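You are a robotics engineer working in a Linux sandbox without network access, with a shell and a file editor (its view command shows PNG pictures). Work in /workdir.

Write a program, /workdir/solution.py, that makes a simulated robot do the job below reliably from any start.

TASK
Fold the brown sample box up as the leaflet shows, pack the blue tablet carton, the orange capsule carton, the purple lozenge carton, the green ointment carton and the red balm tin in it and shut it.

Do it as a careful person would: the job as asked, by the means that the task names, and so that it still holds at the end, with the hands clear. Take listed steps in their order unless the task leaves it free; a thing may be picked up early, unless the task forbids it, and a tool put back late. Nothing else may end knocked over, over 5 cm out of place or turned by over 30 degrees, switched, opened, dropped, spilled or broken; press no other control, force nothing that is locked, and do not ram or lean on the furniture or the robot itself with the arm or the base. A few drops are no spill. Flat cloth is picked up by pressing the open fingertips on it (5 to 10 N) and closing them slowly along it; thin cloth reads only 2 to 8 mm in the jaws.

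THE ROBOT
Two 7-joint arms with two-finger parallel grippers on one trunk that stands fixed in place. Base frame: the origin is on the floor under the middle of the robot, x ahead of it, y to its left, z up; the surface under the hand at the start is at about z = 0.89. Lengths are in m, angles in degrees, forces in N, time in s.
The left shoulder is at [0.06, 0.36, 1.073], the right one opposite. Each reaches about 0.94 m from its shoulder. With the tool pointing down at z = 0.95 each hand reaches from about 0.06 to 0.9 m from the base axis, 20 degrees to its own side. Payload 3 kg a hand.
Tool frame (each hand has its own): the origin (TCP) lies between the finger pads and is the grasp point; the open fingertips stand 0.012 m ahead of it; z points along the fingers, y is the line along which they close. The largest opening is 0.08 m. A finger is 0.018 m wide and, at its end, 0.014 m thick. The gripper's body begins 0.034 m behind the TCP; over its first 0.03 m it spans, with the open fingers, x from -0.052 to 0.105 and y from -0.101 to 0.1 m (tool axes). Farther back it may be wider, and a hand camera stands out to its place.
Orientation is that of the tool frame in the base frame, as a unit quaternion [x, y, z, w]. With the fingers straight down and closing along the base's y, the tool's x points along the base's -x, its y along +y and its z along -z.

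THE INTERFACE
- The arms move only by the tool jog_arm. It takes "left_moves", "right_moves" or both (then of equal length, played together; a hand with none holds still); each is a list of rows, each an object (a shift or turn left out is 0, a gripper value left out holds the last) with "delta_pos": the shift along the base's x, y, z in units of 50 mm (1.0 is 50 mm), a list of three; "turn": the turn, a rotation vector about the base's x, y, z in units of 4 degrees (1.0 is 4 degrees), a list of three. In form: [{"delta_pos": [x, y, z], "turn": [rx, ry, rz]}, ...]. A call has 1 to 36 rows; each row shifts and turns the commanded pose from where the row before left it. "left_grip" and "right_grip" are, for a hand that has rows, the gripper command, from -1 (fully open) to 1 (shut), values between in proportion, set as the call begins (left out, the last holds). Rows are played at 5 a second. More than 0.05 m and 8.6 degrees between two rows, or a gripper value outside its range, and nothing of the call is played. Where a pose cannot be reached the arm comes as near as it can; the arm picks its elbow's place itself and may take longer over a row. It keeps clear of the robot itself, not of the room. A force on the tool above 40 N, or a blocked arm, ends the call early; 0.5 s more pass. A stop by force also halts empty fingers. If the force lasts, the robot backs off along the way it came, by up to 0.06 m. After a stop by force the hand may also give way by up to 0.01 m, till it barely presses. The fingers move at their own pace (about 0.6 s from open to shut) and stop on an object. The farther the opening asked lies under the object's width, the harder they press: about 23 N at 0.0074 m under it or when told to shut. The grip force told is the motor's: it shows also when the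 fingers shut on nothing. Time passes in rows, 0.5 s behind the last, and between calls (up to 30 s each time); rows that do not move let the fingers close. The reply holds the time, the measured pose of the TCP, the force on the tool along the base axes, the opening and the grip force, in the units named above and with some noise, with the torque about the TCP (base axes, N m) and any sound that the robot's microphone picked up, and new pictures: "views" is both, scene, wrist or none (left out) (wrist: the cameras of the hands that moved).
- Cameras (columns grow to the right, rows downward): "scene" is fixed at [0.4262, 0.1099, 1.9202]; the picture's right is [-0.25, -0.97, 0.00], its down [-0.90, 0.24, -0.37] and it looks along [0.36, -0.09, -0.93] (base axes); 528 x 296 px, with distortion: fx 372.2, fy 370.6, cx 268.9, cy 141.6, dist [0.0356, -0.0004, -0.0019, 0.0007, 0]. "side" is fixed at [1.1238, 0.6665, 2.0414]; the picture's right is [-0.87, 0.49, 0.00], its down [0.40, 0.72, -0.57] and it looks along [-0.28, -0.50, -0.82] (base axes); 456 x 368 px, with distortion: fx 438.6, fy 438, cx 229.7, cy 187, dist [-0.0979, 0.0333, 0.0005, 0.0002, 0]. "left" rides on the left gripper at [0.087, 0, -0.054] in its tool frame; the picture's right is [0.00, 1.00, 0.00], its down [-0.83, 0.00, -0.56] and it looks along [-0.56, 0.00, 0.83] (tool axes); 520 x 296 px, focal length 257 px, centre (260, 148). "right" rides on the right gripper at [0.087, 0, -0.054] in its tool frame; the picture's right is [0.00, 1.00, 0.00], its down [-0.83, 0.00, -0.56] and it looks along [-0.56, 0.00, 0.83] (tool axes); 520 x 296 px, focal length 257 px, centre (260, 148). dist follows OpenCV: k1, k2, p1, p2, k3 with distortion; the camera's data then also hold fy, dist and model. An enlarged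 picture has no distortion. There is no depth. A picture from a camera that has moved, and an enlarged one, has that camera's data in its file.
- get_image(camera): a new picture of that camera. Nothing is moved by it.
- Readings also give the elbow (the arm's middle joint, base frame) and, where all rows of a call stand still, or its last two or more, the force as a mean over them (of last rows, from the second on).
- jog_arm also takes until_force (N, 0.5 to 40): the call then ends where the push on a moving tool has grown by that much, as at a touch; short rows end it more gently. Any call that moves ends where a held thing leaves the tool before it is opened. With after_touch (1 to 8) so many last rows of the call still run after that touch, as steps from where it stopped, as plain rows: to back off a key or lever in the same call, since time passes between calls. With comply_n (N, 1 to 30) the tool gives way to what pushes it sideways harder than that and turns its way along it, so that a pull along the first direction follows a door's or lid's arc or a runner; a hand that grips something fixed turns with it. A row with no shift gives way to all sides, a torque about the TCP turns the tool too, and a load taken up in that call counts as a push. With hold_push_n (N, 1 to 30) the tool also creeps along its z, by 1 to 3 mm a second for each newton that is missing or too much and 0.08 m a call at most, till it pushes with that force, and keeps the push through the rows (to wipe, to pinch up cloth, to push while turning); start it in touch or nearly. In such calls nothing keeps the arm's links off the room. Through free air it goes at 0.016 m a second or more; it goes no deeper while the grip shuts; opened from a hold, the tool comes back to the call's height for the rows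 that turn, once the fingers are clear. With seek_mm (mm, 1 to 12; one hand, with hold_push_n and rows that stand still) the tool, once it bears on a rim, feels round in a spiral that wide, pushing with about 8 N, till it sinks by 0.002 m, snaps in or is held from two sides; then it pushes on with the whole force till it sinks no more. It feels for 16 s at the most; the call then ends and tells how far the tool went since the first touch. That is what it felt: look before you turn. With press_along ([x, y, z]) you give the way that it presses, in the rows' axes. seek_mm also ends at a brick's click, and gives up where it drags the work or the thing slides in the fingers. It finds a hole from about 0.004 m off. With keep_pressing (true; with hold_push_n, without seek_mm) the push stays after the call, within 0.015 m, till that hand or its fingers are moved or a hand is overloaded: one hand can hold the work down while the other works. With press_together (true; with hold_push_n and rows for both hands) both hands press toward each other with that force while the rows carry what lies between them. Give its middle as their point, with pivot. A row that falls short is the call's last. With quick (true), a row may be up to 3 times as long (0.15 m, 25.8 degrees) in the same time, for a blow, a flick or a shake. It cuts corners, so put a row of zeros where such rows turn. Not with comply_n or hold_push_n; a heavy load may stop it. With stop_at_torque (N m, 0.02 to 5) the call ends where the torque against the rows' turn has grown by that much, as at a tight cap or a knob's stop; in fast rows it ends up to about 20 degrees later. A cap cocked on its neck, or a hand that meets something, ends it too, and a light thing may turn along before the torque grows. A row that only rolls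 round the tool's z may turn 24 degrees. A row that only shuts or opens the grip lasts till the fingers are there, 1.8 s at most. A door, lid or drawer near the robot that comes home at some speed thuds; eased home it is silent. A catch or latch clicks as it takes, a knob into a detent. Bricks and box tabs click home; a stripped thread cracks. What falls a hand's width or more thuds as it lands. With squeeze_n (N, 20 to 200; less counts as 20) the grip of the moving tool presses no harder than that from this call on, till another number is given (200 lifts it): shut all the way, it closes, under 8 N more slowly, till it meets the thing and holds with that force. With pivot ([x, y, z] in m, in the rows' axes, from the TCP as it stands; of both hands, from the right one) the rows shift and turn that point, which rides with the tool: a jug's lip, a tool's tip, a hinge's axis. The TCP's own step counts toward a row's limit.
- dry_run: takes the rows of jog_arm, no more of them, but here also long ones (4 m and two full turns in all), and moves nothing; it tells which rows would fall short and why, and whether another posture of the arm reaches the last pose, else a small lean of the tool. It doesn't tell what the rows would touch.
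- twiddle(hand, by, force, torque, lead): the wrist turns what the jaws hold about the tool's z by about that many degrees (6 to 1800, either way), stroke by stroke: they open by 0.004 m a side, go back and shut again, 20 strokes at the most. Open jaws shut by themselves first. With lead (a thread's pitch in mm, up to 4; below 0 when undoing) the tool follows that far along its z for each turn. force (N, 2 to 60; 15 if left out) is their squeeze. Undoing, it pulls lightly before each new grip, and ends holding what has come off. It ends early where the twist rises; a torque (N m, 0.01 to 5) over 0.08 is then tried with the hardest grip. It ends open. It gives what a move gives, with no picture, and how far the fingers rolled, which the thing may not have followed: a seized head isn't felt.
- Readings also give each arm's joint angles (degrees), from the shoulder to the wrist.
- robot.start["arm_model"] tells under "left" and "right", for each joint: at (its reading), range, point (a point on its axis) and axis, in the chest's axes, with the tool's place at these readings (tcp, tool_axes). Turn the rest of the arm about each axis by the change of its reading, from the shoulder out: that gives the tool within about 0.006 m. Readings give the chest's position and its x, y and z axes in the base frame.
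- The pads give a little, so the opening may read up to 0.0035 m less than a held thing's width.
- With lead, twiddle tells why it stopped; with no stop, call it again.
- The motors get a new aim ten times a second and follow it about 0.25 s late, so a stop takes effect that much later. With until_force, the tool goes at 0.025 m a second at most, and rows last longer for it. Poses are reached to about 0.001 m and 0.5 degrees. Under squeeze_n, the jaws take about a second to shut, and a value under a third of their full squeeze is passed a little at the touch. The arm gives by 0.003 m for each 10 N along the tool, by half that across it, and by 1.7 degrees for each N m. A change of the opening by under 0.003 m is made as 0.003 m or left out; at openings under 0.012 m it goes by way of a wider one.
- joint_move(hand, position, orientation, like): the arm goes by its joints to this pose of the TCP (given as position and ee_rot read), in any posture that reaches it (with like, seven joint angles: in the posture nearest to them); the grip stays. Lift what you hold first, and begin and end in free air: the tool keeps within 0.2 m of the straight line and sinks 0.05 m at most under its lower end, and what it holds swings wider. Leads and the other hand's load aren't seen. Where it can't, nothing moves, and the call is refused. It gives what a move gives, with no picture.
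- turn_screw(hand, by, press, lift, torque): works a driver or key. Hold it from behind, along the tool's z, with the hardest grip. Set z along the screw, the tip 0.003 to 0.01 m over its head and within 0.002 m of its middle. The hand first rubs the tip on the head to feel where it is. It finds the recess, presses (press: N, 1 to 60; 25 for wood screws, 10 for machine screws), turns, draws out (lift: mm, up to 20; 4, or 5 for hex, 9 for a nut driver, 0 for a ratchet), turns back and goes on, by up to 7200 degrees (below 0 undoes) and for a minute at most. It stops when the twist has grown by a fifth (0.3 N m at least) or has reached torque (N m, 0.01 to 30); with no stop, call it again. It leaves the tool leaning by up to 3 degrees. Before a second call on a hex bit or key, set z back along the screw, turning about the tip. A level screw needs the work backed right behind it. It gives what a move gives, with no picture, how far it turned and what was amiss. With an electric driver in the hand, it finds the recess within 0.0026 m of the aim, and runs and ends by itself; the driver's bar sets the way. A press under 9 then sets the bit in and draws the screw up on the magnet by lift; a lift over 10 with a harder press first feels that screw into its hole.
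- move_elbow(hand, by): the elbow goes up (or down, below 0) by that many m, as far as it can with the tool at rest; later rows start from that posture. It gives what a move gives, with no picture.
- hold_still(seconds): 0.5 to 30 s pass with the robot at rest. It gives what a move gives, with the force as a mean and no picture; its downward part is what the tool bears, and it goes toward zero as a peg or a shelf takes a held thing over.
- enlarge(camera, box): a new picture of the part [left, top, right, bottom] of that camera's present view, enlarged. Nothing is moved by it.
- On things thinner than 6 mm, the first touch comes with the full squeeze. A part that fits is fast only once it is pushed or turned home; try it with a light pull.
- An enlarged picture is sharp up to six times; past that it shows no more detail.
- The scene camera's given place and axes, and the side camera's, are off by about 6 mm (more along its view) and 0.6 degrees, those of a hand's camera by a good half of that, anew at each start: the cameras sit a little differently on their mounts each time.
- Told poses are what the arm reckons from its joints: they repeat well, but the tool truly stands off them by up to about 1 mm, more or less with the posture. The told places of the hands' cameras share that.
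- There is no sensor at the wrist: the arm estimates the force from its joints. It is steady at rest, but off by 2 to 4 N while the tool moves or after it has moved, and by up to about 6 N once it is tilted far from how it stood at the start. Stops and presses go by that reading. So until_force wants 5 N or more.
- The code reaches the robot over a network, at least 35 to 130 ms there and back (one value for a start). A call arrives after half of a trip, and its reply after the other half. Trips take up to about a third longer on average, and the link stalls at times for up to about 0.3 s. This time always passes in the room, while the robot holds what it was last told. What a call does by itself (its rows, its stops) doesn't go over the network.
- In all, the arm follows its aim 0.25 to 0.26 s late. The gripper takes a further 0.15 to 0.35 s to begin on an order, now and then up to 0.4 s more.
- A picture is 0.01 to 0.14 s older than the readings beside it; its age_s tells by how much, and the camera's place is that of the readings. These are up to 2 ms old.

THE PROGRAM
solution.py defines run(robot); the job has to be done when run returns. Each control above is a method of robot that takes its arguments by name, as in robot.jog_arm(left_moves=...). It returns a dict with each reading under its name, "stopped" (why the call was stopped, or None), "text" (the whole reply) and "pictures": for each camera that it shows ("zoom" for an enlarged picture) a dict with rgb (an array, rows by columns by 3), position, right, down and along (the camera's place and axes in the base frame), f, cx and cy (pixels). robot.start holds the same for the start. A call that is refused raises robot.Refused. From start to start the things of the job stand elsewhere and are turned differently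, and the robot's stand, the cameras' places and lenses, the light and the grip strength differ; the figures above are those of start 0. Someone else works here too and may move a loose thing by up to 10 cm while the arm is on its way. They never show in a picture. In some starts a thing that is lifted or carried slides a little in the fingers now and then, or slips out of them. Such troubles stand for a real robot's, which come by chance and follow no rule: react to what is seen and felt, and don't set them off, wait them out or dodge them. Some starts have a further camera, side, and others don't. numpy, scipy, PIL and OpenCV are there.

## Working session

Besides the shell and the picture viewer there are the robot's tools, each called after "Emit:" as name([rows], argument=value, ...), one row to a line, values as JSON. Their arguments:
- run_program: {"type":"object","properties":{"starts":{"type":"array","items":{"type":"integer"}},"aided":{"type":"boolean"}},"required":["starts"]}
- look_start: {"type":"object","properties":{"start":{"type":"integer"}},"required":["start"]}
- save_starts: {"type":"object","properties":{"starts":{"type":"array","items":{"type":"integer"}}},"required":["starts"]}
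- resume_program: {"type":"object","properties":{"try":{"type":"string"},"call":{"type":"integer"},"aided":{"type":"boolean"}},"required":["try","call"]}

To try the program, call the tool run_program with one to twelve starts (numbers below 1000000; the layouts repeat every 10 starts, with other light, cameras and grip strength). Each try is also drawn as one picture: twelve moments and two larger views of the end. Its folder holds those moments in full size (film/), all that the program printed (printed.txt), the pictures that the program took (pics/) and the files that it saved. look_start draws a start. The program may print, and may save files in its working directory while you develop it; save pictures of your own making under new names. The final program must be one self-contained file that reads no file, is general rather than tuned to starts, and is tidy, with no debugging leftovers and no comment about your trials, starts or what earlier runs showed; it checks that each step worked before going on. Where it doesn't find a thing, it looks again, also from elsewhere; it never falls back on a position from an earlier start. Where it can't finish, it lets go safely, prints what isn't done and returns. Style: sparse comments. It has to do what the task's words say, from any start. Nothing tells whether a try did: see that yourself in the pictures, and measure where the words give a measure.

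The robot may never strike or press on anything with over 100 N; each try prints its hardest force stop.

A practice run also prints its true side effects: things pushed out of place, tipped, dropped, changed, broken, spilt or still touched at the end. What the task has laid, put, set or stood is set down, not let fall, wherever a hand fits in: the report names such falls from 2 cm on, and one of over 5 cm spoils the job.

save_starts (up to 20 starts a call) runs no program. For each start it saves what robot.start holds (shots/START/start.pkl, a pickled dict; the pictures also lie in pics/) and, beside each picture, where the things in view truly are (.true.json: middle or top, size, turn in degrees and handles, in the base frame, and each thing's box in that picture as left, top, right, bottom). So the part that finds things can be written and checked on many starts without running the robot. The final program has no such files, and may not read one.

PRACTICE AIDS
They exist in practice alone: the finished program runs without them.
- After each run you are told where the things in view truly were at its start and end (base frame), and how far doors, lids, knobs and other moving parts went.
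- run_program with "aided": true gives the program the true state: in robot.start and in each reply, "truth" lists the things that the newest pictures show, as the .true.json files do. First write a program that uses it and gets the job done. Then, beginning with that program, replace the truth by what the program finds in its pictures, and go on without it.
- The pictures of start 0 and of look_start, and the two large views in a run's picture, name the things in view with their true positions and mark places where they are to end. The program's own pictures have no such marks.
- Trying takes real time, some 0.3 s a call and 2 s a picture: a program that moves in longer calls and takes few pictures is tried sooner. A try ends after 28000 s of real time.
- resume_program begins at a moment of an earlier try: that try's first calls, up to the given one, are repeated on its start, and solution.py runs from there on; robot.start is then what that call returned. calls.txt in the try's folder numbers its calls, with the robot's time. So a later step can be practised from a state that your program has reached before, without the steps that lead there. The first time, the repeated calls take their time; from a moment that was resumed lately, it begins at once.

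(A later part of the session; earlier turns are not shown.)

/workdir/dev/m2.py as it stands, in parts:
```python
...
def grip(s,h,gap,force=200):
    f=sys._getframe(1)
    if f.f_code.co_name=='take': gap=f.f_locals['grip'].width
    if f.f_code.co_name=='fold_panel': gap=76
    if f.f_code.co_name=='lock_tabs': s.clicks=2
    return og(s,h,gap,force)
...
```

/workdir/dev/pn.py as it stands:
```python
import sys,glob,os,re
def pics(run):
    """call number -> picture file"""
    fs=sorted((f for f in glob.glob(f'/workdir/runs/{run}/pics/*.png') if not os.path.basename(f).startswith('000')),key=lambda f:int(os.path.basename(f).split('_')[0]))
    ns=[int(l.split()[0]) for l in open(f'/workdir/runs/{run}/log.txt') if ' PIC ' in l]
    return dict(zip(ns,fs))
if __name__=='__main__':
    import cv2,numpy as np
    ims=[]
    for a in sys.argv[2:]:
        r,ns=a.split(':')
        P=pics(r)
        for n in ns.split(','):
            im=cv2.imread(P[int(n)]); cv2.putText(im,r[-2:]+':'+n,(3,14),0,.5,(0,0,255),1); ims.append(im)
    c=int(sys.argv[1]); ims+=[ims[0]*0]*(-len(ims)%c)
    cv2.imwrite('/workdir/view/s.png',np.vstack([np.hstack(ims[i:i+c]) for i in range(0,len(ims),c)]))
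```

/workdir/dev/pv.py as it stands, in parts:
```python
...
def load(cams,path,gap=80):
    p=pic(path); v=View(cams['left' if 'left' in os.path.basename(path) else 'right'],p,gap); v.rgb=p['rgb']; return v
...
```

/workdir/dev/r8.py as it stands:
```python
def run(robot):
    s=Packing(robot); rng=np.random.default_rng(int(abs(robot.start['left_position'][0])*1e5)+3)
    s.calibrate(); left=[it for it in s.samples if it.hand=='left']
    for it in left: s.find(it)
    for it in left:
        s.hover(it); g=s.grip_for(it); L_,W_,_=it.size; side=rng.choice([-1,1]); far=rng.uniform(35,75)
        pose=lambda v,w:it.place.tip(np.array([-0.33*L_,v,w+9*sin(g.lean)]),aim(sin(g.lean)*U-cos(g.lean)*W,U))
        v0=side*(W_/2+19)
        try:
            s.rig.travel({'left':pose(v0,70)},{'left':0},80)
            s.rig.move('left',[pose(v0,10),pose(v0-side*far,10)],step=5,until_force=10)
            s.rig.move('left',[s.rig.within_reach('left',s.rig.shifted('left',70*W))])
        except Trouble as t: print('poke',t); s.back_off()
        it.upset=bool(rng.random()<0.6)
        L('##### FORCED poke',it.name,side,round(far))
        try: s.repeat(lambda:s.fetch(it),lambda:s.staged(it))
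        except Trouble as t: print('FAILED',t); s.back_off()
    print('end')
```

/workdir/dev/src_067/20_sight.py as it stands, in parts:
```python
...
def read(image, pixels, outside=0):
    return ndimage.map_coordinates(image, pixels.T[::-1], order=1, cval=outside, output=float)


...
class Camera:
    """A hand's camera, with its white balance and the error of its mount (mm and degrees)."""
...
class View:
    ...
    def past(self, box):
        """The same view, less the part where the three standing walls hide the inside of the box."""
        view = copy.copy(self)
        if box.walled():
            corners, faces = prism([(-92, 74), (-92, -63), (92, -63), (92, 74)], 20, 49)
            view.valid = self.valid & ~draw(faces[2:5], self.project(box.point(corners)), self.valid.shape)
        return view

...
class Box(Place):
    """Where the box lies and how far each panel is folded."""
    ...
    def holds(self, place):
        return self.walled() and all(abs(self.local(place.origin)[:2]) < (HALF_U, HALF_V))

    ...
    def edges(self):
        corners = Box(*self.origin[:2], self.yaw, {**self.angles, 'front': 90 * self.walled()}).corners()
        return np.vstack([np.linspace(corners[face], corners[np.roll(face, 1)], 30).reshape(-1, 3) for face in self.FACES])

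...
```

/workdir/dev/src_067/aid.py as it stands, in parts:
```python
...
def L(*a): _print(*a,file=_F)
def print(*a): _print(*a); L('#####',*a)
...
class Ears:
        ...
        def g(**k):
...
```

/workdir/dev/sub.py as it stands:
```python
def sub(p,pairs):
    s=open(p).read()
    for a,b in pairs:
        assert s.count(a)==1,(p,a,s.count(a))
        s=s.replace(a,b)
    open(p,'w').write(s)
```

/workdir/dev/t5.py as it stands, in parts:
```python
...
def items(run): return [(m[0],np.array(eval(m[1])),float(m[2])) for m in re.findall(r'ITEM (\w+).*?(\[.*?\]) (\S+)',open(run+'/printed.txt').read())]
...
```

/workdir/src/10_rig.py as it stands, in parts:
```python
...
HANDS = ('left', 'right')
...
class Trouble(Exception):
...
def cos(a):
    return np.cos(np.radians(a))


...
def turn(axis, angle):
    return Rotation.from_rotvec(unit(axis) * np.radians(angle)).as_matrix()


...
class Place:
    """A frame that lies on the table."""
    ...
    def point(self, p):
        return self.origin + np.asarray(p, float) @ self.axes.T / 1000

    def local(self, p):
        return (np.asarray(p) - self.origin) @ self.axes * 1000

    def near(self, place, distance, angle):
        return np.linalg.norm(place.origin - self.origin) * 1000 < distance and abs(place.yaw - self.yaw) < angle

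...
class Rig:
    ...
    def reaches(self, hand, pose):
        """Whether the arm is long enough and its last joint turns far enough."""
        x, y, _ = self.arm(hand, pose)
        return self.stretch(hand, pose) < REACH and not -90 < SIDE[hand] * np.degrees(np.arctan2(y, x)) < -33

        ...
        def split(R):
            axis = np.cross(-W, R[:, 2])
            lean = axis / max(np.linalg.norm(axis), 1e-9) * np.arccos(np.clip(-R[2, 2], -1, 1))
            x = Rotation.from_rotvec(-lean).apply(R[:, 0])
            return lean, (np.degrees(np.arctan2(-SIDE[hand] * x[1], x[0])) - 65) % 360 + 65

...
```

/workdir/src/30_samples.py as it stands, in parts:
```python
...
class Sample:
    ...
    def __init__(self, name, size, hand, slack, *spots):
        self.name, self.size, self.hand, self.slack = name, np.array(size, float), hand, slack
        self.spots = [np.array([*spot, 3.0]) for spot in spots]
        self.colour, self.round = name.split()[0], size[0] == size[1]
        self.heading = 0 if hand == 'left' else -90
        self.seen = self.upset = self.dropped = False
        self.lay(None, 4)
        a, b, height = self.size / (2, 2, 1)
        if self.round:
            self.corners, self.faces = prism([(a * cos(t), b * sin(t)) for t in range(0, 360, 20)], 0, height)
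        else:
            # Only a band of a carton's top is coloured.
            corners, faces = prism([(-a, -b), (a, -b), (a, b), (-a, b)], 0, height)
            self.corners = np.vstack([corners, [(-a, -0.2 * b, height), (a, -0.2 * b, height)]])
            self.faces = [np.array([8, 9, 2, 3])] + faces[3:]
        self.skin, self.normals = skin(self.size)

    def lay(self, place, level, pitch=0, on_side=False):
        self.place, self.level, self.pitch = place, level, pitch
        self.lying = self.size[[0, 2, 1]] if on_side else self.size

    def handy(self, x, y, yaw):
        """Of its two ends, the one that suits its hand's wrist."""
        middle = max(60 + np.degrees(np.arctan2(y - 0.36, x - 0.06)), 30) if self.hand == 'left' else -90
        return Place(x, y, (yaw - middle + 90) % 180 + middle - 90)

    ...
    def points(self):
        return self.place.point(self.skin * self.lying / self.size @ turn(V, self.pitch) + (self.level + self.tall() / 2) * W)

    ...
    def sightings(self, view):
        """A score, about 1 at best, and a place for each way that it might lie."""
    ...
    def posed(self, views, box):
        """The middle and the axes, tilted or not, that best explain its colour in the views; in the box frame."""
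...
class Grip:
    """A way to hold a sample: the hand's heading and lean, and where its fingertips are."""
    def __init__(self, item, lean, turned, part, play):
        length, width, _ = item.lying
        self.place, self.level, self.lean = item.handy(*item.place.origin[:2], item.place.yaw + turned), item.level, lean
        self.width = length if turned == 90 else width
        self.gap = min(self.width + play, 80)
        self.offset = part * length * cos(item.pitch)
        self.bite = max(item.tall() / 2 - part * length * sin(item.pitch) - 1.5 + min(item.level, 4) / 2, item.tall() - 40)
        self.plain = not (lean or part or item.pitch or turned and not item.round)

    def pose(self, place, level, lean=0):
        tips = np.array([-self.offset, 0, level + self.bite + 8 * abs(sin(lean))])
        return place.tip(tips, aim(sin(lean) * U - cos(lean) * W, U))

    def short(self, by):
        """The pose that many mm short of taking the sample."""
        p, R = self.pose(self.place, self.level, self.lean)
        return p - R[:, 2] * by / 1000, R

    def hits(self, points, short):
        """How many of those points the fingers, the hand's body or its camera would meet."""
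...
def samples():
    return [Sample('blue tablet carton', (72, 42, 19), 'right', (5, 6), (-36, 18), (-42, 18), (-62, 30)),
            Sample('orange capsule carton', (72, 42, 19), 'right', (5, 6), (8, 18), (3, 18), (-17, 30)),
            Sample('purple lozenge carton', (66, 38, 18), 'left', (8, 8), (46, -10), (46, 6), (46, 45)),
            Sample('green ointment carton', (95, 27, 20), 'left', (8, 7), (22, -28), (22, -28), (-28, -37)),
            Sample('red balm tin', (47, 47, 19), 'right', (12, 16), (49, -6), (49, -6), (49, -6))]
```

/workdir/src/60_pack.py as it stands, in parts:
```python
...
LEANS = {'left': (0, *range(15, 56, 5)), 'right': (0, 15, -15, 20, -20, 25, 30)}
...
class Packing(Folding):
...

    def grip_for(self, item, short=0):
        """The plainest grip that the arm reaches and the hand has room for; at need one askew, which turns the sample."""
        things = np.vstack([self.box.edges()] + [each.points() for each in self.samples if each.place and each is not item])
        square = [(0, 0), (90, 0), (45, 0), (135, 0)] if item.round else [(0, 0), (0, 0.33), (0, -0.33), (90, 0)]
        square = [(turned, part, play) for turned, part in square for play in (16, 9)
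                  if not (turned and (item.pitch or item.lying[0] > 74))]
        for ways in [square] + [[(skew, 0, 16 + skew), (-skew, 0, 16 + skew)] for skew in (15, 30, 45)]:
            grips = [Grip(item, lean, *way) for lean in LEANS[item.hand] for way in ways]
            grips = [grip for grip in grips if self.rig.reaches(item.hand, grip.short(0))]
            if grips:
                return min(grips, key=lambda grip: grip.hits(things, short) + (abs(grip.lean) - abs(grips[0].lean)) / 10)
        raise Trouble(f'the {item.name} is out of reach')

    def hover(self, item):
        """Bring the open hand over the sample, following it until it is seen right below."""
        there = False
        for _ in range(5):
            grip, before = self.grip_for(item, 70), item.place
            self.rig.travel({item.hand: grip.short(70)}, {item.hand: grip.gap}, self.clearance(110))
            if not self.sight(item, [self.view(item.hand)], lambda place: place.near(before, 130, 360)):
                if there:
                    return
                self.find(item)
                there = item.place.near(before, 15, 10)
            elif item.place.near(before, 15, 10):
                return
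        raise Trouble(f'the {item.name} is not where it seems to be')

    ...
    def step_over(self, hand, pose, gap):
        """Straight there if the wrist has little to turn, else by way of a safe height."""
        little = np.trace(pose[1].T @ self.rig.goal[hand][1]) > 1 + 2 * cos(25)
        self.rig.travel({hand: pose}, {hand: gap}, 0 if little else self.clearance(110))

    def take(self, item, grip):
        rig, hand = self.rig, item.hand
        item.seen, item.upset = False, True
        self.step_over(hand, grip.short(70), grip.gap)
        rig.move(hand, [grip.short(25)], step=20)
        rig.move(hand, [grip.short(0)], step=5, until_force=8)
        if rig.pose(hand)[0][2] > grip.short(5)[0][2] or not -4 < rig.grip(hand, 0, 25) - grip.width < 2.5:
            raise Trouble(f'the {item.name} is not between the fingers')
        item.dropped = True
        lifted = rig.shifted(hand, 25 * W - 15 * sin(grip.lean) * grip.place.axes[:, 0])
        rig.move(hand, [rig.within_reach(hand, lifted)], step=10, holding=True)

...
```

```bash
cd /workdir; for n in 203 204 207; do echo "=== $n"; grep -E 'FORCED|POSED|LAID|SIGHT|take:|#####|!' runs/073_start$n/log.txt | grep -v step_over | cut -c1-190 | head -62; done
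```

```text
=== 203
   SIGHT purple True (array([0.924, 0.254]), 22, 4) ('true at', array([ 1.3, -0. ]), 0) [0.36, 1.02, 0.7, 0.88, 0.27, 0.98, 0.66, 0.89]
   SIGHT green True (array([0.954, 0.18 ]), 21, 4) ('true at', array([ 1.3, -5.4]), 1) [0.44, 0.98, 1.0, 0.98, 0.21, 0.04, 0.33, 0.15]
   SIGHT purple True (array([0.925, 0.255]), 22, 4) ('true at', array([-0.5, -1.2]), 0) [0.78, 0.99, 0.78, 0.99, 0.38, 0.63, 0.38, 0.63]
##### FORCED poke purple lozenge carton 1 42
   SIGHT purple True (array([0.942, 0.233]), 44, 2) ('true at', array([-0.2, -2.2]), 0) [0.75, 1.1, 0.83, 1.1, 0.08, 0.09, 0.09, 0.09]
   SIGHT purple True (array([0.942, 0.232]), 44, 2) ('true at', array([-0.3, -1.7]), 0) [0.04, 0.97, 0.66, 0.92, 0.54, 0.82, 0.83, 1.1]
21 t=39 take:1385<bring_near:1436 | L [185.2 287.   32.6] F[-2  5  1] o46.9 g0
22 t=40 take:1386<bring_near:1436 | L [188.8 291.3  30.6] F[-1  3  3] o46.9 g0
##### Trying again: the purple lozenge carton is not between the fingers
   POSED purple 0.17 [204.3 322.9  11. ] x [-0.47 -0.88  0.01] z [-0.08  0.06  1.  ] TRUE (array([204.8, 322.8,  13. ]), -117, 0)
   LAID purple [0.943 0.231] 43 level 2.0 pitch -0 [66. 38. 18.] upset False
   SIGHT purple True (array([0.942, 0.232]), 44, np.float64(2.043109970721824)) ('true at', array([-0.2, -1.4]), 0) [0.04, 1.01, 0.71, 0.98, 0.55, 0.75, 0.84, 1.08]
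40 t=87 take:1385<bring_near:1436 | L [184.9 287.1  33.2] F[-1  3  3] o46.9 g0
41 t=89 take:1386<bring_near:1436 | L [190.9 294.5  30.6] F[-1  2  2] o46.9 g0
##### Trying again: the purple lozenge carton is not between the fingers
   POSED purple 0.17 [203.9 322.8  11.6] x [-0.47 -0.88  0.04] z [-0.06  0.07  1.  ] TRUE (array([204.8, 322.8,  13. ]), -117, 0)
   LAID purple [0.942 0.231] 43 level 2.6 pitch -0 [66. 38. 18.] upset False
   SIGHT purple True (array([0.942, 0.232]), 44, np.float64(2.6157427472765153)) ('true at', array([-0.5, -1.4]), 0) [0.04, 1.02, 0.67, 0.98, 0.55, 0.82, 0.84, 1.1]
58 t=133 take:1385<bring_near:1436 | L [185.2 287.1  34.3] F[-1  3  2] o46.9 g0
59 t=135 take:1386<bring_near:1436 | L [190.2 295.   30.9] F[0 3 2] o46.9 g0
##### Trying again: the purple lozenge carton is not between the fingers
   POSED purple 0.17 [205.4 323.5  11.1] x [-0.47 -0.88  0.02] z [-0.06  0.06  1.  ] TRUE (array([205.4, 323.8,  13. ]), -117, 0)
   LAID purple [0.944 0.232] 43 level 2.1 pitch -0 [66. 38. 18.] upset False
   SIGHT purple True (array([0.943, 0.233]), 44, np.float64(2.1200423081551385)) ('true at', array([-0.1, -0.8]), 0) [0.04, 1.04, 0.68, 0.93, 0.5, 0.77, 0.81, 1.07]
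76 t=179 take:1385<bring_near:1436 | L [185.4 287.1  33.8] F[-1  3  1] o46.9 g0
77 t=180 take:1386<bring_near:1436 | L [189.1 292.5  31. ] F[1 3 3] o46.9 g0
##### Trying again: the purple lozenge carton is not between the fingers
   POSED purple 0.17 [207.1 325.6  10.9] x [-0.47 -0.88  0.02] z [-0.04  0.05  1.  ] TRUE (array([206.8, 325.8,  13. ]), -117, 0)
   LAID purple [0.946 0.233] 43 level 1.9 pitch -0 [66. 38. 18.] upset False
   SIGHT purple True (array([0.946, 0.234]), 45, np.float64(1.9465212518584316)) ('true at', array([-0.6, -1.2]), -1) [0.04, 1.04, 0.67, 0.96, 0.49, 0.81, 0.79, 1.07]
95 t=225 take:1385<bring_near:1436 | L [187.5 289.1  31.5] F[-1  2  3] o46.5 g0
96 t=226 take:1386<bring_near:1436 | L [189.2 290.6  31.4] F[0 3 2] o46.5 g0
##### Trying again: the purple lozenge carton is not between the fingers
   POSED purple 0.17 [208.7 327.7  11.2] x [-0.46 -0.89  0.01] z [-0.04  0.03  1.  ] TRUE (array([208.4, 327.4,  13. ]), -117, 0)
   LAID purple [0.948 0.234] 44 level 2.2 pitch -0 [66. 38. 18.] upset False
   SIGHT purple True (array([0.948, 0.235]), 45, np.float64(2.2127164416294995)) ('true at', array([-1.1, -0.6]), -1) [0.07, 1.0, 0.65, 0.93, 0.13, 0.77, 0.11, 1.05]
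114 t=272 take:1385<bring_near:1436 | L [189.3 290.   31.6] F[-1  0  0] o46.5 g0
115 t=274 take:1386<bring_near:1436 | L [193.1 296.1  31. ] F[0 3 1] o46.5 g0
##### Trying again: the purple lozenge carton is not between the fingers
   POSED purple 0.16 [211.4 329.6  11. ] x [-0.46 -0.89  0.02] z [-0.04  0.05  1.  ] TRUE (array([211.3, 329.1,  13. ]), -116, 0)
   LAID purple [0.951 0.235] 44 level 2.0 pitch -0 [66. 38. 18.] upset False
   SIGHT purple True (array([0.951, 0.236]), 45, np.float64(1.9922149838415262)) ('true at', array([-0.5, -1.1]), 0) [0.8, 1.09, 0.81, 1.09, 0.28, 0.29, 0.49, 0.6, 0.48, 0.77, 0.5, 0.77]
133 t=318 take:1385<bring_near:1436 | L [198.9 317.3  33.4] F[0 4 1] o68.6 g0
134 t=320 take:1386<bring_near:1436 | L [202.7 321.2  30.4] F[0 4 4] o68.6 g0
##### Trying again: the purple lozenge carton is not between the fingers
   POSED purple 0.16 [212.4 330.7  11.7] x [-0.46 -0.88  0.04] z [-0.05  0.07  1.  ] TRUE (array([213.5, 331.1,  13. ]), -116, 0)
   LAID purple [0.953 0.236] 44 level 2.7 pitch -0 [66. 38. 18.] upset False
   SIGHT purple True (array([0.953, 0.237]), 45, np.float64(2.7411390373757527)) ('true at', array([ 0. , -0.9]), 0) [0.82, 1.1, 0.83, 1.1, 0.43, 0.45, 0.45, 0.58, 0.46, 0.74, 0.44, 0.74]
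152 t=365 take:1385<bring_near:1436 | L [199.8 318.   35. ] F[-1  2  1] o69.6 g0
153 t=367 take:1386<bring_near:1436 | L [212.  331.6  17.3] F[1 3 3] o69.3 g0
154 t=369 take:1387<bring_near:1436 | L [211.9 331.5  17.3] F[1 2 2] o37.4 g23
155 t=370 take:1391<bring_near:1436 | L [204.4 323.5  41.7] F[0 3 0] o37.4 g23
   SIGHT purple True (array([0.804, 0.541]), 0, 0) ('true at', array([-0. , -1.6]), 0) [0.11, 0.91, 0.19, 0.91, 0.03, 0.85, 0.49, 0.91]
   SIGHT green True (array([0.987, 0.18 ]), 21, 2) ('true at', array([ 1.7, -1.6]), 0) [0.49, 1.04, 0.53, 1.07, 0.54, 0.84, 0.77, 1.04]
   SIGHT green True (array([0.989, 0.18 ]), 22, 2) ('true at', array([-0.4, -1.4]), -1) [0.69, 1.02, 0.76, 1.03, 0.57, 0.91, 0.8, 1.09]
=== 204
   SIGHT purple True (array([0.938, 0.291]), 24, 4) ('true at', array([-0.6,  0.7]), 0) [0.49, 0.81, 0.67, 0.8, 0.22, 0.67, 0.59, 0.7]
   SIGHT green True (array([0.972, 0.213]), 23, 4) ('true at', array([-1.1,  0.7]), 1) [0.44, 0.99, 0.81, 0.97]
   SIGHT purple True (array([0.938, 0.292]), 23, 4) ('true at', array([-1.1, -0.5]), 1) [0.77, 1.04, 0.77, 1.04, 0.09, 0.27, 0.09, 0.27]
##### FORCED poke purple lozenge carton 1 56
   POSED purple 0.11 [299.2 234.8  15.6] x [0.65 0.76 0.06] z [-0.21  0.25 -0.95] TRUE (array([296.9, 236.9,  13. ]), -135, 0)
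   LAID purple [0.966 0.259] 61 level 4.0 pitch 0 [66. 38. 18.] upset True
24 t=57 take:1385<bring_near:1436 | L [279.5 228.2  34.4] F[ 1 -2  2] o79.8 g0
25 t=58 take:1386<bring_near:1436 | L [296.5 232.5  30.5] F[ 2 -1  1] o80.1 g0
##### Trying again: the purple lozenge carton is not between the fingers
   POSED purple 0.15 [299.8 235.9  11. ] x [-0.71 -0.71 -0.01] z [-0.06  0.05  1.  ] TRUE (array([296.8, 236.8,  13. ]), -135, 0)
   LAID purple [0.966 0.261] 56 level 2.0 pitch 0 [66. 38. 18.] upset False
   SIGHT purple True (array([0.965, 0.262]), 56, np.float64(2.0374319930352662)) ('true at', array([-1.6,  1.1]), 0) [0.7, 0.96, 0.83, 1.1, 0.57, 0.85, 0.73, 0.98]
44 t=106 take:1385<bring_near:1436 | L [280.1 232.3  33.1] F[ 0 -1  1] o79.8 g0
45 t=108 take:1386<bring_near:1436 | L [287.4 233.   30.7] F[ 2 -1  0] o79.8 g0
##### Trying again: the purple lozenge carton is not between the fingers
   POSED purple 0.11 [298.5 234.5  15.6] x [0.65 0.76 0.05] z [-0.22  0.25 -0.94] TRUE (array([296.7, 236.9,  13. ]), -135, 0)
   LAID purple [0.965 0.259] 61 level 4.0 pitch 0 [66. 38. 18.] upset True
61 t=151 take:1385<bring_near:1436 | L [278.8 228.2  34.3] F[0 0 0] o79.8 g0
62 t=153 take:1386<bring_near:1436 | L [290.6 231.4  31.1] F[ 1 -1  0] o80.1 g0
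##### Trying again: the purple lozenge carton is not between the fingers
   POSED purple 0.11 [298.8 234.4  15.4] x [-0.64 -0.76 -0.05] z [-0.21  0.24 -0.95] TRUE (array([296.7, 236.7,  13. ]), -135, 0)
   LAID purple [0.965 0.259] 61 level 4.0 pitch 0 [66. 38. 18.] upset True
79 t=198 take:1385<bring_near:1436 | L [279.4 227.1  34.5] F[ 0 -1  0] o79.8 g0
80 t=200 take:1386<bring_near:1436 | L [294.7 231.9  30.9] F[ 2  0 -1] o80.1 g0
##### Trying again: the purple lozenge carton is not between the fingers
   POSED purple 0.11 [297.3 234.7  16.3] x [0.64 0.76 0.09] z [-0.18  0.26 -0.95] TRUE (array([297.2, 236.4,  13. ]), -135, 0)
   LAID purple [0.963 0.259] 62 level 4.0 pitch 0 [66. 38. 18.] upset True
96 t=245 take:1385<bring_near:1436 | L [284.4 244.5  38.2] F[ 0  0 -1] o75.0 g0
97 t=247 take:1386<bring_near:1436 | L [297.2 235.1  19.3] F[1 0 1] o75.0 g0
98 t=248 take:1387<bring_near:1436 | L [297.  235.2  19.1] F[1 1 0] o65.2 g25
99 t=250 take:1391<bring_near:1436 | L [290.  240.5  43.4] F[ 0 -1 -2] o65.2 g25
   POSED purple 0.40 [189.8 539.4  10.3] x [-0.19 -0.98 -0.  ] z [-0.07  0.01  1.  ] TRUE (array([190. , 539.3,   9. ]), -101, 0)
   LAID purple [0.802 0.539] 90 level 1.3 pitch 0 [66. 38. 18.] upset False
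   SIGHT purple True (array([0.803, 0.541]), 89, np.float64(1.3259108825776682)) ('true at', array([-2. ,  0.6]), 1) [0.12, 1.07, 0.61, 0.9, 0.16, 0.78, 0.07, 0.76]
   SIGHT green True (array([0.991, 0.192]), 28, 2) ('true at', array([-1.5, -0.5]), 0) [0.66, 1.01, 0.83, 1.1, 0.02, 0.81, 0.67, 0.95]
=== 207
   SIGHT purple True (array([0.98 , 0.238]), -20, 4) ('true at', array([-0.5, -2.4]), -1) [0.73, 0.29, 0.72, 0.67, 0.55, 0.32, 0.71, 0.36]
   SIGHT green True (array([0.948, 0.158]), -21, 4) ('true at', array([ 0.6, -0.8]), 0) [0.93, 0.33, 0.81, 0.58]
   SIGHT purple True (array([0.98 , 0.238]), -22, 4) ('true at', array([ 0.3, -2.6]), 1) [0.9, 0.62, 1.0, 0.73, 0.62, 0.21, 0.73, 0.31]
##### FORCED poke purple lozenge carton 1 44
   POSED purple 0.16 [239.7 311.4  11.9] x [-0.97 -0.26 -0.01] z [-0.02  0.05  1.  ] TRUE (array([238.2, 310.4,  13. ]), -164, 0)
   LAID purple [0.977 0.208] 1 level 2.9 pitch 0 [66. 38. 18.] upset False
   SIGHT purple True (array([0.975, 0.21 ]), 1, np.float64(2.8812142693515757)) ('true at', array([-0.4, -3.1]), 1) [0.6, 0.89, 0.73, 0.99, 0.24, -0.02, 0.39, 0.63]
26 t=62 take:1385<bring_near:1436 | L [202.3 304.   37.3] F[-4  0  1] o46.9 g0
27 t=63 take:1386<bring_near:1436 | L [212.8 305.6  29.3] F[-3  1  2] o46.9 g1
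##### Trying again: the purple lozenge carton is not between the fingers
   POSED purple 0.17 [240.8 311.2  10.6] x [-0.96 -0.26 -0.02] z [-0.02  0.    1.  ] TRUE (array([238. , 310.4,  13. ]), -164, 0)
   LAID purple [0.978 0.207] 2 level 1.6 pitch 0 [66. 38. 18.] upset False
   SIGHT purple True (array([0.976, 0.21 ]), 1, np.float64(1.64206018146219)) ('true at', array([-0.6, -3.2]), 1) [0.67, 0.91, 0.79, 1.03, -0.05, -0.04, 0.41, 0.64]
47 t=113 take:1385<bring_near:1436 | L [203.4 305.3  33.9] F[-2  1  0] o46.9 g0
48 t=114 take:1386<bring_near:1436 | L [209.1 306.9  29.3] F[-3  1  3] o46.9 g0
##### Trying again: the purple lozenge carton is not between the fingers
   POSED purple 0.16 [240.9 311.5  10.9] x [-0.96 -0.27 -0.01] z [-0.02  0.04  1.  ] TRUE (array([238.1, 310.4,  13. ]), -164, 0)
   LAID purple [0.978 0.207] 2 level 1.9 pitch 0 [66. 38. 18.] upset False
   SIGHT purple True (array([0.976, 0.21 ]), 1, np.float64(1.9207532143509116)) ('true at', array([-1. , -2.9]), 1) [0.66, 0.91, 0.81, 1.04, 0.27, -0.04, 0.41, 0.64]
67 t=162 take:1385<bring_near:1436 | L [203.7 303.4  35.3] F[-3  2  0] o46.9 g0
68 t=163 take:1386<bring_near:1436 | L [212.6 306.7  29.5] F[-2  2  1] o46.9 g0
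##### Trying again: the purple lozenge carton is not between the fingers
   POSED purple 0.17 [240.4 311.2  10.7] x [-0.96 -0.26 -0.02] z [-0.03  0.01  1.  ] TRUE (array([238. , 310.2,  13. ]), -164, 0)
   LAID purple [0.978 0.207] 2 level 1.7 pitch 0 [66. 38. 18.] upset False
   SIGHT purple True (array([0.976, 0.21 ]), 1, np.float64(1.6802650177702834)) ('true at', array([-1.2, -2.8]), 1) [0.65, 0.91, 0.79, 1.04, 0.3, 0.24, 0.41, 0.67]
86 t=209 take:1385<bring_near:1436 | L [203.4 303.2  35.9] F[-2  0  1] o46.8 g0
87 t=211 take:1386<bring_near:1436 | L [209.7 306.   29. ] F[-2  2  3] o46.9 g0
##### Trying again: the purple lozenge carton is not between the fingers
   POSED purple 0.16 [240.8 311.2  10.8] x [-0.96 -0.26 -0.01] z [-0.02  0.04  1.  ] TRUE (array([238.9, 310.6,  13. ]), -164, 0)
   LAID purple [0.978 0.207] 2 level 1.8 pitch 0 [66. 38. 18.] upset False
   SIGHT purple True (array([0.976, 0.21 ]), 1, np.float64(1.8162812921598412)) ('true at', array([-0.1, -2.8]), 1) [0.64, 0.9, 0.76, 1.03, 0.33, -0.02, 0.41, 0.66]
106 t=258 take:1385<bring_near:1436 | L [203.4 303.6  36.9] F[-2  1  1] o46.6 g0
107 t=260 take:1386<bring_near:1436 | L [209.6 305.9  26.5] F[-3  1  1] o46.6 g0
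##### Trying again: the purple lozenge carton is not between the fingers
   POSED purple 0.16 [241.9 311.3  11.1] x [-0.97 -0.26 -0.01] z [-0.02  0.02  1.  ] TRUE (array([240.4, 310.7,  13. ]), -164, 0)
   LAID purple [0.979 0.207] 1 level 2.1 pitch 0 [66. 38. 18.] upset False
   SIGHT purple True (array([0.977, 0.21 ]), 2, np.float64(2.06428019904952)) ('true at', array([-0.2, -2.7]), 0) [0.58, 0.88, 0.73, 1.01, -0.05, 0.54, 0.36, 0.64]
125 t=305 take:1385<bring_near:1436 | L [202.8 302.8  33.9] F[-2  1  2] o46.6 g0
126 t=306 take:1386<bring_near:1436 | L [217.9 307.4  15.3] F[-3  1  0] o46.6 g0
127 t=308 take:1387<bring_near:1436 | L [217.9 307.4  15.2] F[-3  1  0] o37.4 g23
128 t=309 take:1391<bring_near:1436 | L [208.6 304.6  40.8] F[-2  2  0] o37.4 g23
   SIGHT purple True (array([0.801, 0.543]), -2, 0) ('true at', array([-0.1, -2.6]), 0) [0.88, 0.11, 0.91, 0.62, 0.85, 0.04, 0.91, 0.37]
   SIGHT green True (array([0.957, 0.149]), -18, 4) ('true at', array([ 8.9, -2.6]), 0) [0.87, 0.6, 0.87, 0.58, 0.61, 0.33, 0.61, 0.2]
##### FORCED poke green ointment carton 1 48
   POSED green 0.18 [239.4 214.6  12.8] x [-0.98 -0.22  0.  ] z [-0.02  0.13  0.99] TRUE (array([239.3, 215.9,  14. ]), 194, 0)
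   LAID green [0.954 0.114] -1 level 2.8 pitch -0 [95. 27. 20.] upset False
   SIGHT green True (array([0.954, 0.118]), -1, np.float64(2.807042733321241)) ('true at', array([ 0.4, -2.6]), 1) [1.06, 0.82, 1.06, 0.82, 0.64, 0.39, 0.68, 0.69, 0.86, 0.61, 0.86, 0.61]
157 t=386 take:1385<bring_near:1436 | L [193.9 208.8  38.3] F[-3  2  0] o43.0 g0
158 t=387 take:1386<bring_near:1436 | L [207.7 211.9  17.7] F[-2  2  2] o42.9 g0
159 t=388 take:1387<bring_near:1436 | L [207.7 211.8  17.7] F[-2  2  1] o26.2 g23
160 t=390 take:1391<bring_near:1436 | L [199.8 210.1  42.2] F[-3  1 -1] o26.2 g23
   SIGHT green True (array([0.691, 0.442]), -1, 0) ('true at', array([-0.1, -3. ]), 0) [0.62, 0.97, 0.72, 0.98, 0.61, 0.95, 0.71, 0.99]
##### end
```

```bash
cd /workdir && python3 - <<'E'
import sys; sys.path.insert(0,'dev')
from sub import sub
s=open('src/60_pack.py').read()
a=s.index('    def grip_for('); b=s.index('    def hover(')
s=s[:a]+'''    def grip_for(self, item, short=0):
        """The plainest grip that the arm reaches, that the hand has room for and that has not just missed."""
        ways = [(0, 0), (90, 0), (45, 0), (135, 0)] if item.round else [(0, 0), (0, 0.33), (0, -0.33), (90, 0)]
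        ways = [(turned, part, play) for turned, part in ways for play in (16, 9)
                if not (turned and (item.pitch or item.lying[0] > 74))]
        if not (item.round or self.box.holds(item.place)):
            # Taken askew, a carton turns square in the jaws.
            ways += [(skew, part, 16 + abs(skew)) for skew in (15, -15, 30, -30, 45, -45) for part in (0, 0.33)]
        grips = [Grip(item, lean, *way) for lean in LEANS[item.hand] for way in ways]
        grips = [grip for grip in grips if self.rig.reaches(item.hand, grip.short(0))]
        if not grips:
            raise Trouble(f'the {item.name} is out of reach')
        things = np.vstack([self.box.edges()] + [each.points() for each in self.samples if each.place and each is not item])
        return min(grips, key=lambda grip: grip.hits(things, short) + abs(grip.lean) / 10 + abs(grip.skew)
                   + 6 * sum(map(grip.like, item.missed)))

'''+s[b:]
open('src/60_pack.py','w').write(s)
sub('src/60_pack.py',[
("""        item.seen, item.upset = False, True
        self.step_over(hand, grip.short(70), grip.gap)
""","""        item.seen, item.upset = False, True
        item.missed.append(grip)
        self.step_over(hand, grip.short(70), grip.gap)
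"""),
("""        item.dropped = True
        lifted""","""        item.dropped, item.missed = True, []
        lifted""")])
sub('src/30_samples.py',[
("""        self.seen = self.upset = self.dropped = False
""","""        self.seen = self.upset = self.dropped = False
        self.missed = []
"""),
("""        self.place, self.level, self.lean = item.handy(*item.place.origin[:2], item.place.yaw + turned), item.level, lean
        self.width = length if turned == 90 else width
        self.gap = min(self.width + play, 80)
        self.offset = part * length * cos(item.pitch)
""","""        self.level, self.lean, self.skew = item.level, lean, 0 if item.round or turned == 90 else turned
        self.width = length if turned == 90 else width
        self.gap = min(self.width + play, 80)
        self.offset = part * length * cos(item.pitch)
        place = item.handy(*item.place.origin[:2], item.place.yaw + turned)
        self.place = Place(*place.point(self.offset * (U - turn(W, -self.skew) @ U))[:2], place.yaw)
"""),
("""    def pose(self, place, level, lean=0):
""","""    def like(self, grip):
        return self.place.near(grip.place, 15, 12) and abs(self.offset - grip.offset) < 10

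    def pose(self, place, level, lean=0):
""")])
sub('dev/r8.py',[("""        s.hover(it); g=s.grip_for(it); L_""","""        try: s.hover(it); g=s.grip_for(it)
        except Trouble as t: print('FAILED',t); break
        L_""")])
E
cat >> src/aid.py <<'E'
_tk=Packing.take
def _take(s,item,g):
    L('   GRIP',item.colour,'yaw %.0f lean %d skew %d offset %.0f gap %.0f width %.0f'%(g.place.yaw,g.lean,g.skew,g.offset,g.gap,g.width)); _tk(s,item,g)
Packing.take=_take
E
python3 dev/t27.py | grep -v '0.70\|0.82\|0.60\|0.80'; dev/b.sh r8.py; python3 dev/m2.py | tail -2;  grep -E 'FORCED|POSED|LAID|SIGHT|take:|#####|!' runs/073_start208/log.txt | cut -c1-170 | head -12
```

```text
                     -90      -75      -60      -45      -30      -15        0       15       30       45       60       75   
green  0.88  0.15 -45/30    45/15    30/15    15/15     0/15     0/15     0/15     0/15     0/15     0/20   -15/25   -30/30   
green  0.88  0.33 -30/15    45/15 7  30/15 7   0/ 0     0/ 0     0/ 0     0/ 0     0/ 0     0/ 0     0/15     0/15     0/40   
green  0.88  0.50 -15/25   -30/25    45/15    30/15    15/15     0/15     0/15     0/15     0/15     0/15     0/15     0/20   
green  0.95  0.15    ---    45/35    30/35    15/30     0/30     0/25     0/30     0/35     0/45   -15/55   -45/45      ---   
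green  0.95  0.33 -45/50      ---    45/25    30/25    15/20     0/20     0/20     0/20     0/25     0/35   -15/40   -30/45   
green  0.95  0.50 -45/45      ---      ---    30/30 XX 15/30 XX  0/25 XX  0/25     0/25     0/25     0/30     0/50   -30/40   
green  1.02  0.15    ---      ---      ---      ---      ---      ---      ---      ---      ---      ---      ---      ---   
green  1.02  0.33    ---      ---      ---      ---    30/55     0/55 7   0/50     0/55      ---      ---      ---      ---   
green  1.02  0.50    ---      ---      ---      ---      ---      ---      ---      ---      ---      ---      ---      ---   
purple 0.88  0.15 -90/15   -90/20   -90/20   -90/30     0/15     0/15     0/15     0/15     0/15     0/25   -90/15   -90/15   
purple 0.88  0.33 -90/15   -90/15   -90/15    90/15     0/15 7   0/15     0/15     0/15     0/15     0/15     0/15   -90/15   
purple 0.88  0.50 -90/15   -90/15   -90/15   -90/15   -90/15     0/15     0/15     0/15     0/15     0/15     0/15   -90/15   
purple 0.95  0.15 -90/40   -90/50    30/35    15/35     0/35     0/30     0/30     0/35     0/50   -15/55   -90/45   -90/40   
purple 0.95  0.33 -90/30   -90/30   -90/35   -90/50    15/25     0/25     0/20     0/25     0/30     0/40   -15/45   -90/30   
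purple 0.95  0.50 -90/35   -90/35   -90/35   -90/45    15/30 XX  0/30 XX  0/25     0/25     0/30     0/35     0/55   -30/40   
purple 1.02  0.15    ---      ---      ---      ---      ---      ---      ---      ---      ---      ---      ---      ---   
purple 1.02  0.33    ---      ---      ---      ---      ---      ---      ---      ---      ---      ---      ---      ---   
purple 1.02  0.50    ---      ---      ---      ---      ---      ---      ---      ---      ---      ---      ---      ---   
blue   0.88 -0.45 -90/-15   -90/-15     0/15     0/15     0/15     0/15     0/-15     0/-15   -90/15   -90/15   -90/15   -90/15   
blue   0.88 -0.30 -90/-15   -90/-15     0/15     0/15     0/15     0/15     0/-15     0/-15     0/-15   -90/15   -90/15   -90/15   
blue   0.88 -0.10 -90/-20   -90/-20   -90/-20   -90/-20     0/20     0/15     0/-15     0/-15     0/-15     0/-15     0/-20   -90/25   
The box is folded, packed and shut.
1142.4000000000005
   SIGHT purple True (array([0.97 , 0.203]), -9, 4) ('true at', array([ 0.9, -0.9]), -1) [0.86, 0.35, 0.7, 0.16, 0.81, 0.32, 0.7, 0.37]
   SIGHT green True (array([0.957, 0.119]), -9, 4) ('true at', array([-0.1,  0.3]), -1) [0.95, 0.5, 0.83, 0.7, 0.18, 0.05, 0.22, 0.1, 0.36, 0.15, 0.3, 0.22]
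   SIGHT purple True (array([0.971, 0.203]), -9, 4) ('true at', array([ 0.3, -0.6]), -1) [1.06, 0.73, 1.06, 0.73, 0.57, 0.37, 0.57, 0.37]
##### FORCED poke purple lozenge carton -1 70
   POSED purple 0.13 [346.4 250.5  18.2] x [-0.59  0.81 -0.01] z [-0.59 -0.42  0.69] TRUE (array([347.8, 249.7,  13. ]), 124, 0)
   LAID purple [0.993 0.243] 128 level 9.2 pitch -0 [66. 38. 18.] upset True
##### Trying again: the purple lozenge carton is out of reach
   POSED purple 0.14 [339.3 243.9   9.7] x [ 0.5  -0.86  0.01] z [-0.01 -0.02 -1.  ] TRUE (array([347.7, 249.5,  13. ]), 124, 0)
   LAID purple [0.986 0.236] 122 level 0.7 pitch -0 [66. 38. 18.] upset True
##### Trying again: the purple lozenge carton is out of reach
   POSED purple 0.14 [339.5 244.1   9.4] x [ 0.49 -0.87  0.01] z [-0.   -0.01 -1.  ] TRUE (array([347.8, 249.6,  13. ]), 124, 0)
   LAID purple [0.986 0.236] 121 level 0.4 pitch -0 [66. 38. 18.] upset True
```

```bash
cd /workdir && cat dev/t21.py; echo ------; cat dev/t22.py; echo -----; sed -n 1,30p dev/t20.py; ls runs/*/posed_*.pkl | wc -l
```

```text
import sys; sys.path.insert(0,'dev')
from t20 import *
for run in sys.argv[1:]:
    P=pn.pics(run)
    sts=[pickle.load(open(f,'rb')) for f in sorted(glob.glob(f'runs/{run}/state_*'))]
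    k0=[k for k,st in enumerate(sts) if st[2]['front']>0][0]
    for k in (k0,k0+1):
        n=sts[k][0]; box,C=state(run,n)
        J=Looking.__new__(Looking); J.views=[load(C,P[m]) for m in (n-1,n)]
        b=Box(box.origin[0]+.002,box.origin[1]-.002,box.yaw,{**box.angles,'front':90})
        ag,b=J.settle(b,['front'])
        print(run,n,'was %.0f'%box.angles['front'],'now %.0f %.2f'%(b.angles['front'],ag),box.local(b.origin)[:2])
------
import sys,re; sys.path.insert(0,'dev')
from t20 import *
from multiprocessing import Pool
def over(box,view,bound):
    corners=box.corners(); pixels=view.project(corners)
    weights,_=outline(box.FACES,pixels,view)
    depth=(weights@corners-view.position)@view.axes[:,2]
    m=view.mask('brown'); far=-read(edge_distance(m),weights@pixels)*depth*1000/view.f
    if not bound: return far
    room=-read(edge_distance(view.valid),weights@pixels)*depth*1000/view.f
    return far[(far<7)|(room>5)]
def bad(b): return np.sum(b>7)>18+0.2*len(b) or np.sum(abs(b)<7)<0.15*len(b)-3
def job(run):
    P=pn.pics(run); L=open(f'runs/{run}/log.txt').read().split('\n'); out=[]; rng=np.random.default_rng(1); gaps={'left':80,'right':80}; who=''; groups={}
    for i,l in enumerate(L):
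        for h,g in re.findall(r'\| ([LR]) .*? o([0-9.]+)',l): gaps['left' if h=='L' else 'right']=float(g)
        m=re.match(r'(\d+) t=\d+ (\S+)',l)
        if not m: continue
        if 'confirm' in l and 'PIC' in l: groups.setdefault((last,who),[]).append((int(m.group(1)),gaps[l.split()[4]]))
        elif 'PIC' not in l: who=re.sub(r':\d+','',m.group(2)); last=int(m.group(1))
    for (last,who),ns in groups.items():
        box,C=state(run,ns[0][0]); vs=[load(C,P[n],g) for n,g in ns]
        r=[any(bad(over(box,v,b)) for v in vs) for b in (0,1)]
        for d in (20,35,60,100):
            a=rng.uniform(0,360); bb=Box(box.origin[0]+d*cos(a)/1000,box.origin[1]+d*sin(a)/1000,box.yaw,box.angles)
            for b in (0,1):
                try: r.append(any(bad(over(bb,v,b)) for v in vs))
                except Exception as e: r.append(True); print('EXC',run,ns,d,e)
        out.append((who,r))
    return out
if __name__=='__main__':
    R={}
    for o in Pool(4).map(job,sys.argv[1:]):
        for who,r in o: R.setdefault(who,[]).append(r)
    for who,r in R.items(): print('%-32s n=%3d'%(who,len(r)),np.mean(r,0).round(2))
-----
import sys; sys.path.insert(0,'dev')
from pv import *
import pn
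def state(run,n):
    fs=sorted(glob.glob(f'runs/{run}/state_*.pkl')); f=[f for f in fs if int(f[-8:-4])<=n][-1]
    _,b,angles,cams,items=pickle.load(open(f,'rb'))
    C={h:Camera() for h in HANDS}
    for h,(w,e) in cams.items(): C[h].white,C[h].error=np.array(w),np.array(e)
    return Box(*b,angles),C
if __name__=='__main__':
    ims=[]
    for a in sys.argv[1:]:
        run,n,gap=a.split(':'); n=int(n)
        box,C=state(run,n); v=load(C,pn.pics(run)[n],float(gap))
        ims.append(overlay(v,box.corners(),box.FACES))
    sheet(ims,2,0.75)
405
```

```bash
cd /workdir && cat > dev/t28.py <<'E'
import sys,re; sys.path.insert(0,'dev')
from t20 import *
from multiprocessing import Pool
def job(f):
    run=f.split('/')[1]
    n,name,pl,b,angles,cams,t=pickle.load(open(f,'rb'))
    if not t: return None
    P=pn.pics(run); C={h:Camera() for h in HANDS}
    for h,(w,e) in cams.items(): C[h].white,C[h].error=np.array(w),np.array(e)
    box=Box(*b,angles); it=[s for s in samples() if s.name==name][0]; it.lay(Place(*pl),2)
    vs=[load(C,P[m]) for m in sorted(m for m in P if m<=n)[-3:]]
    sc,mid,ax=it.posed(vs,box); tl=box.local(t['centre'])
    S=[max(((s,p) for s,p in it.sightings(v.past(box))),key=lambda x:x[0],default=(0,None)) for v in vs]
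    return dict(f=f,name=name,sc=sc,err=np.linalg.norm((mid-tl)[:2]),z=ax[2,2],tilt=t['tilt'],h=tl[2]-it.size[2]/2,x=t['centre'][0],S=[(s,p and p.local(t['centre'])[:2]@p.axes[:2,:2].T) for s,p in S])
if __name__=='__main__':
    fs=sorted(f for p in sys.argv[1:] for f in glob.glob(f'runs/{p}_*/posed_*.pkl'))
    R=[r for r in Pool(2).map(job,fs) if r]; pickle.dump(R,open('/tmp/t28.pkl','wb'))
    for r in R: print(r['f'][5:].replace('posed_',''),r['name'][:3],'x %.2f sc %.2f err %4.1f z %5.2f | tilt %s h %.0f |'%(r['x'],r['sc'],r['err'],r['z'],r['tilt'],r['h']),' '.join('%.2f:%s'%(s,'-' if p is None else np.round(p).astype(int)) for s,p in r['S']))
E
ls runs | cut -c1-3 | sort -u | tail -14 | tr '\n' ' '; time python3 dev/t28.py 073 071 070 069 068 067 066
```

```text
055 056 057 058 059 060 061 062 063 064 065 066 072 073 
Still running in the background as job /tmp/bash_jobs.1000/33281b825152 (pid 16737).
```

```bash
cd /workdir; ls runs/066_*/posed_*.pkl runs/073_*/posed_*.pkl | wc -l; top -bn1 | head -12
```

```text
105
top - 00:33:00 up 19:57,  0 users,  load average: 2.95, 3.41, 2.15
Tasks: 80 total, 2 running, 78 sleep, 0 d-sleep, 0 stopped, 0 zombie
%Cpu(s):  2.3 us,  4.7 sy,  0.0 ni, 90.7 id,  0.0 wa,  0.0 hi,  0.0 si,  2.3 st 
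MiB Mem :   3984.7 total,   3403.2 free,    399.6 used,    437.9 buff/cache     
MiB Swap:      0.0 total,      0.0 free,      0.0 used.   3585.1 avail Mem 

  PID USER      PR  NI    VIRT    RES    SHR S  %CPU  %MEM     TIME+ COMMAND
  440 root      20   0   48168  31304   5632 S   9.9   0.8   8:28.60 python3.13
    1 root      10 -10   67188  14708   9900 S   0.0   0.4   6:22.26 process_a+
    2 root      20   0       0      0      0 S   0.0   0.0   0:00.02 kthreadd
    3 root      20   0       0      0      0 S   0.0   0.0   0:00.00 pool_work+
    4 root       0 -20       0      0      0 I   0.0   0.0   0:00.00 kworker/R+
```

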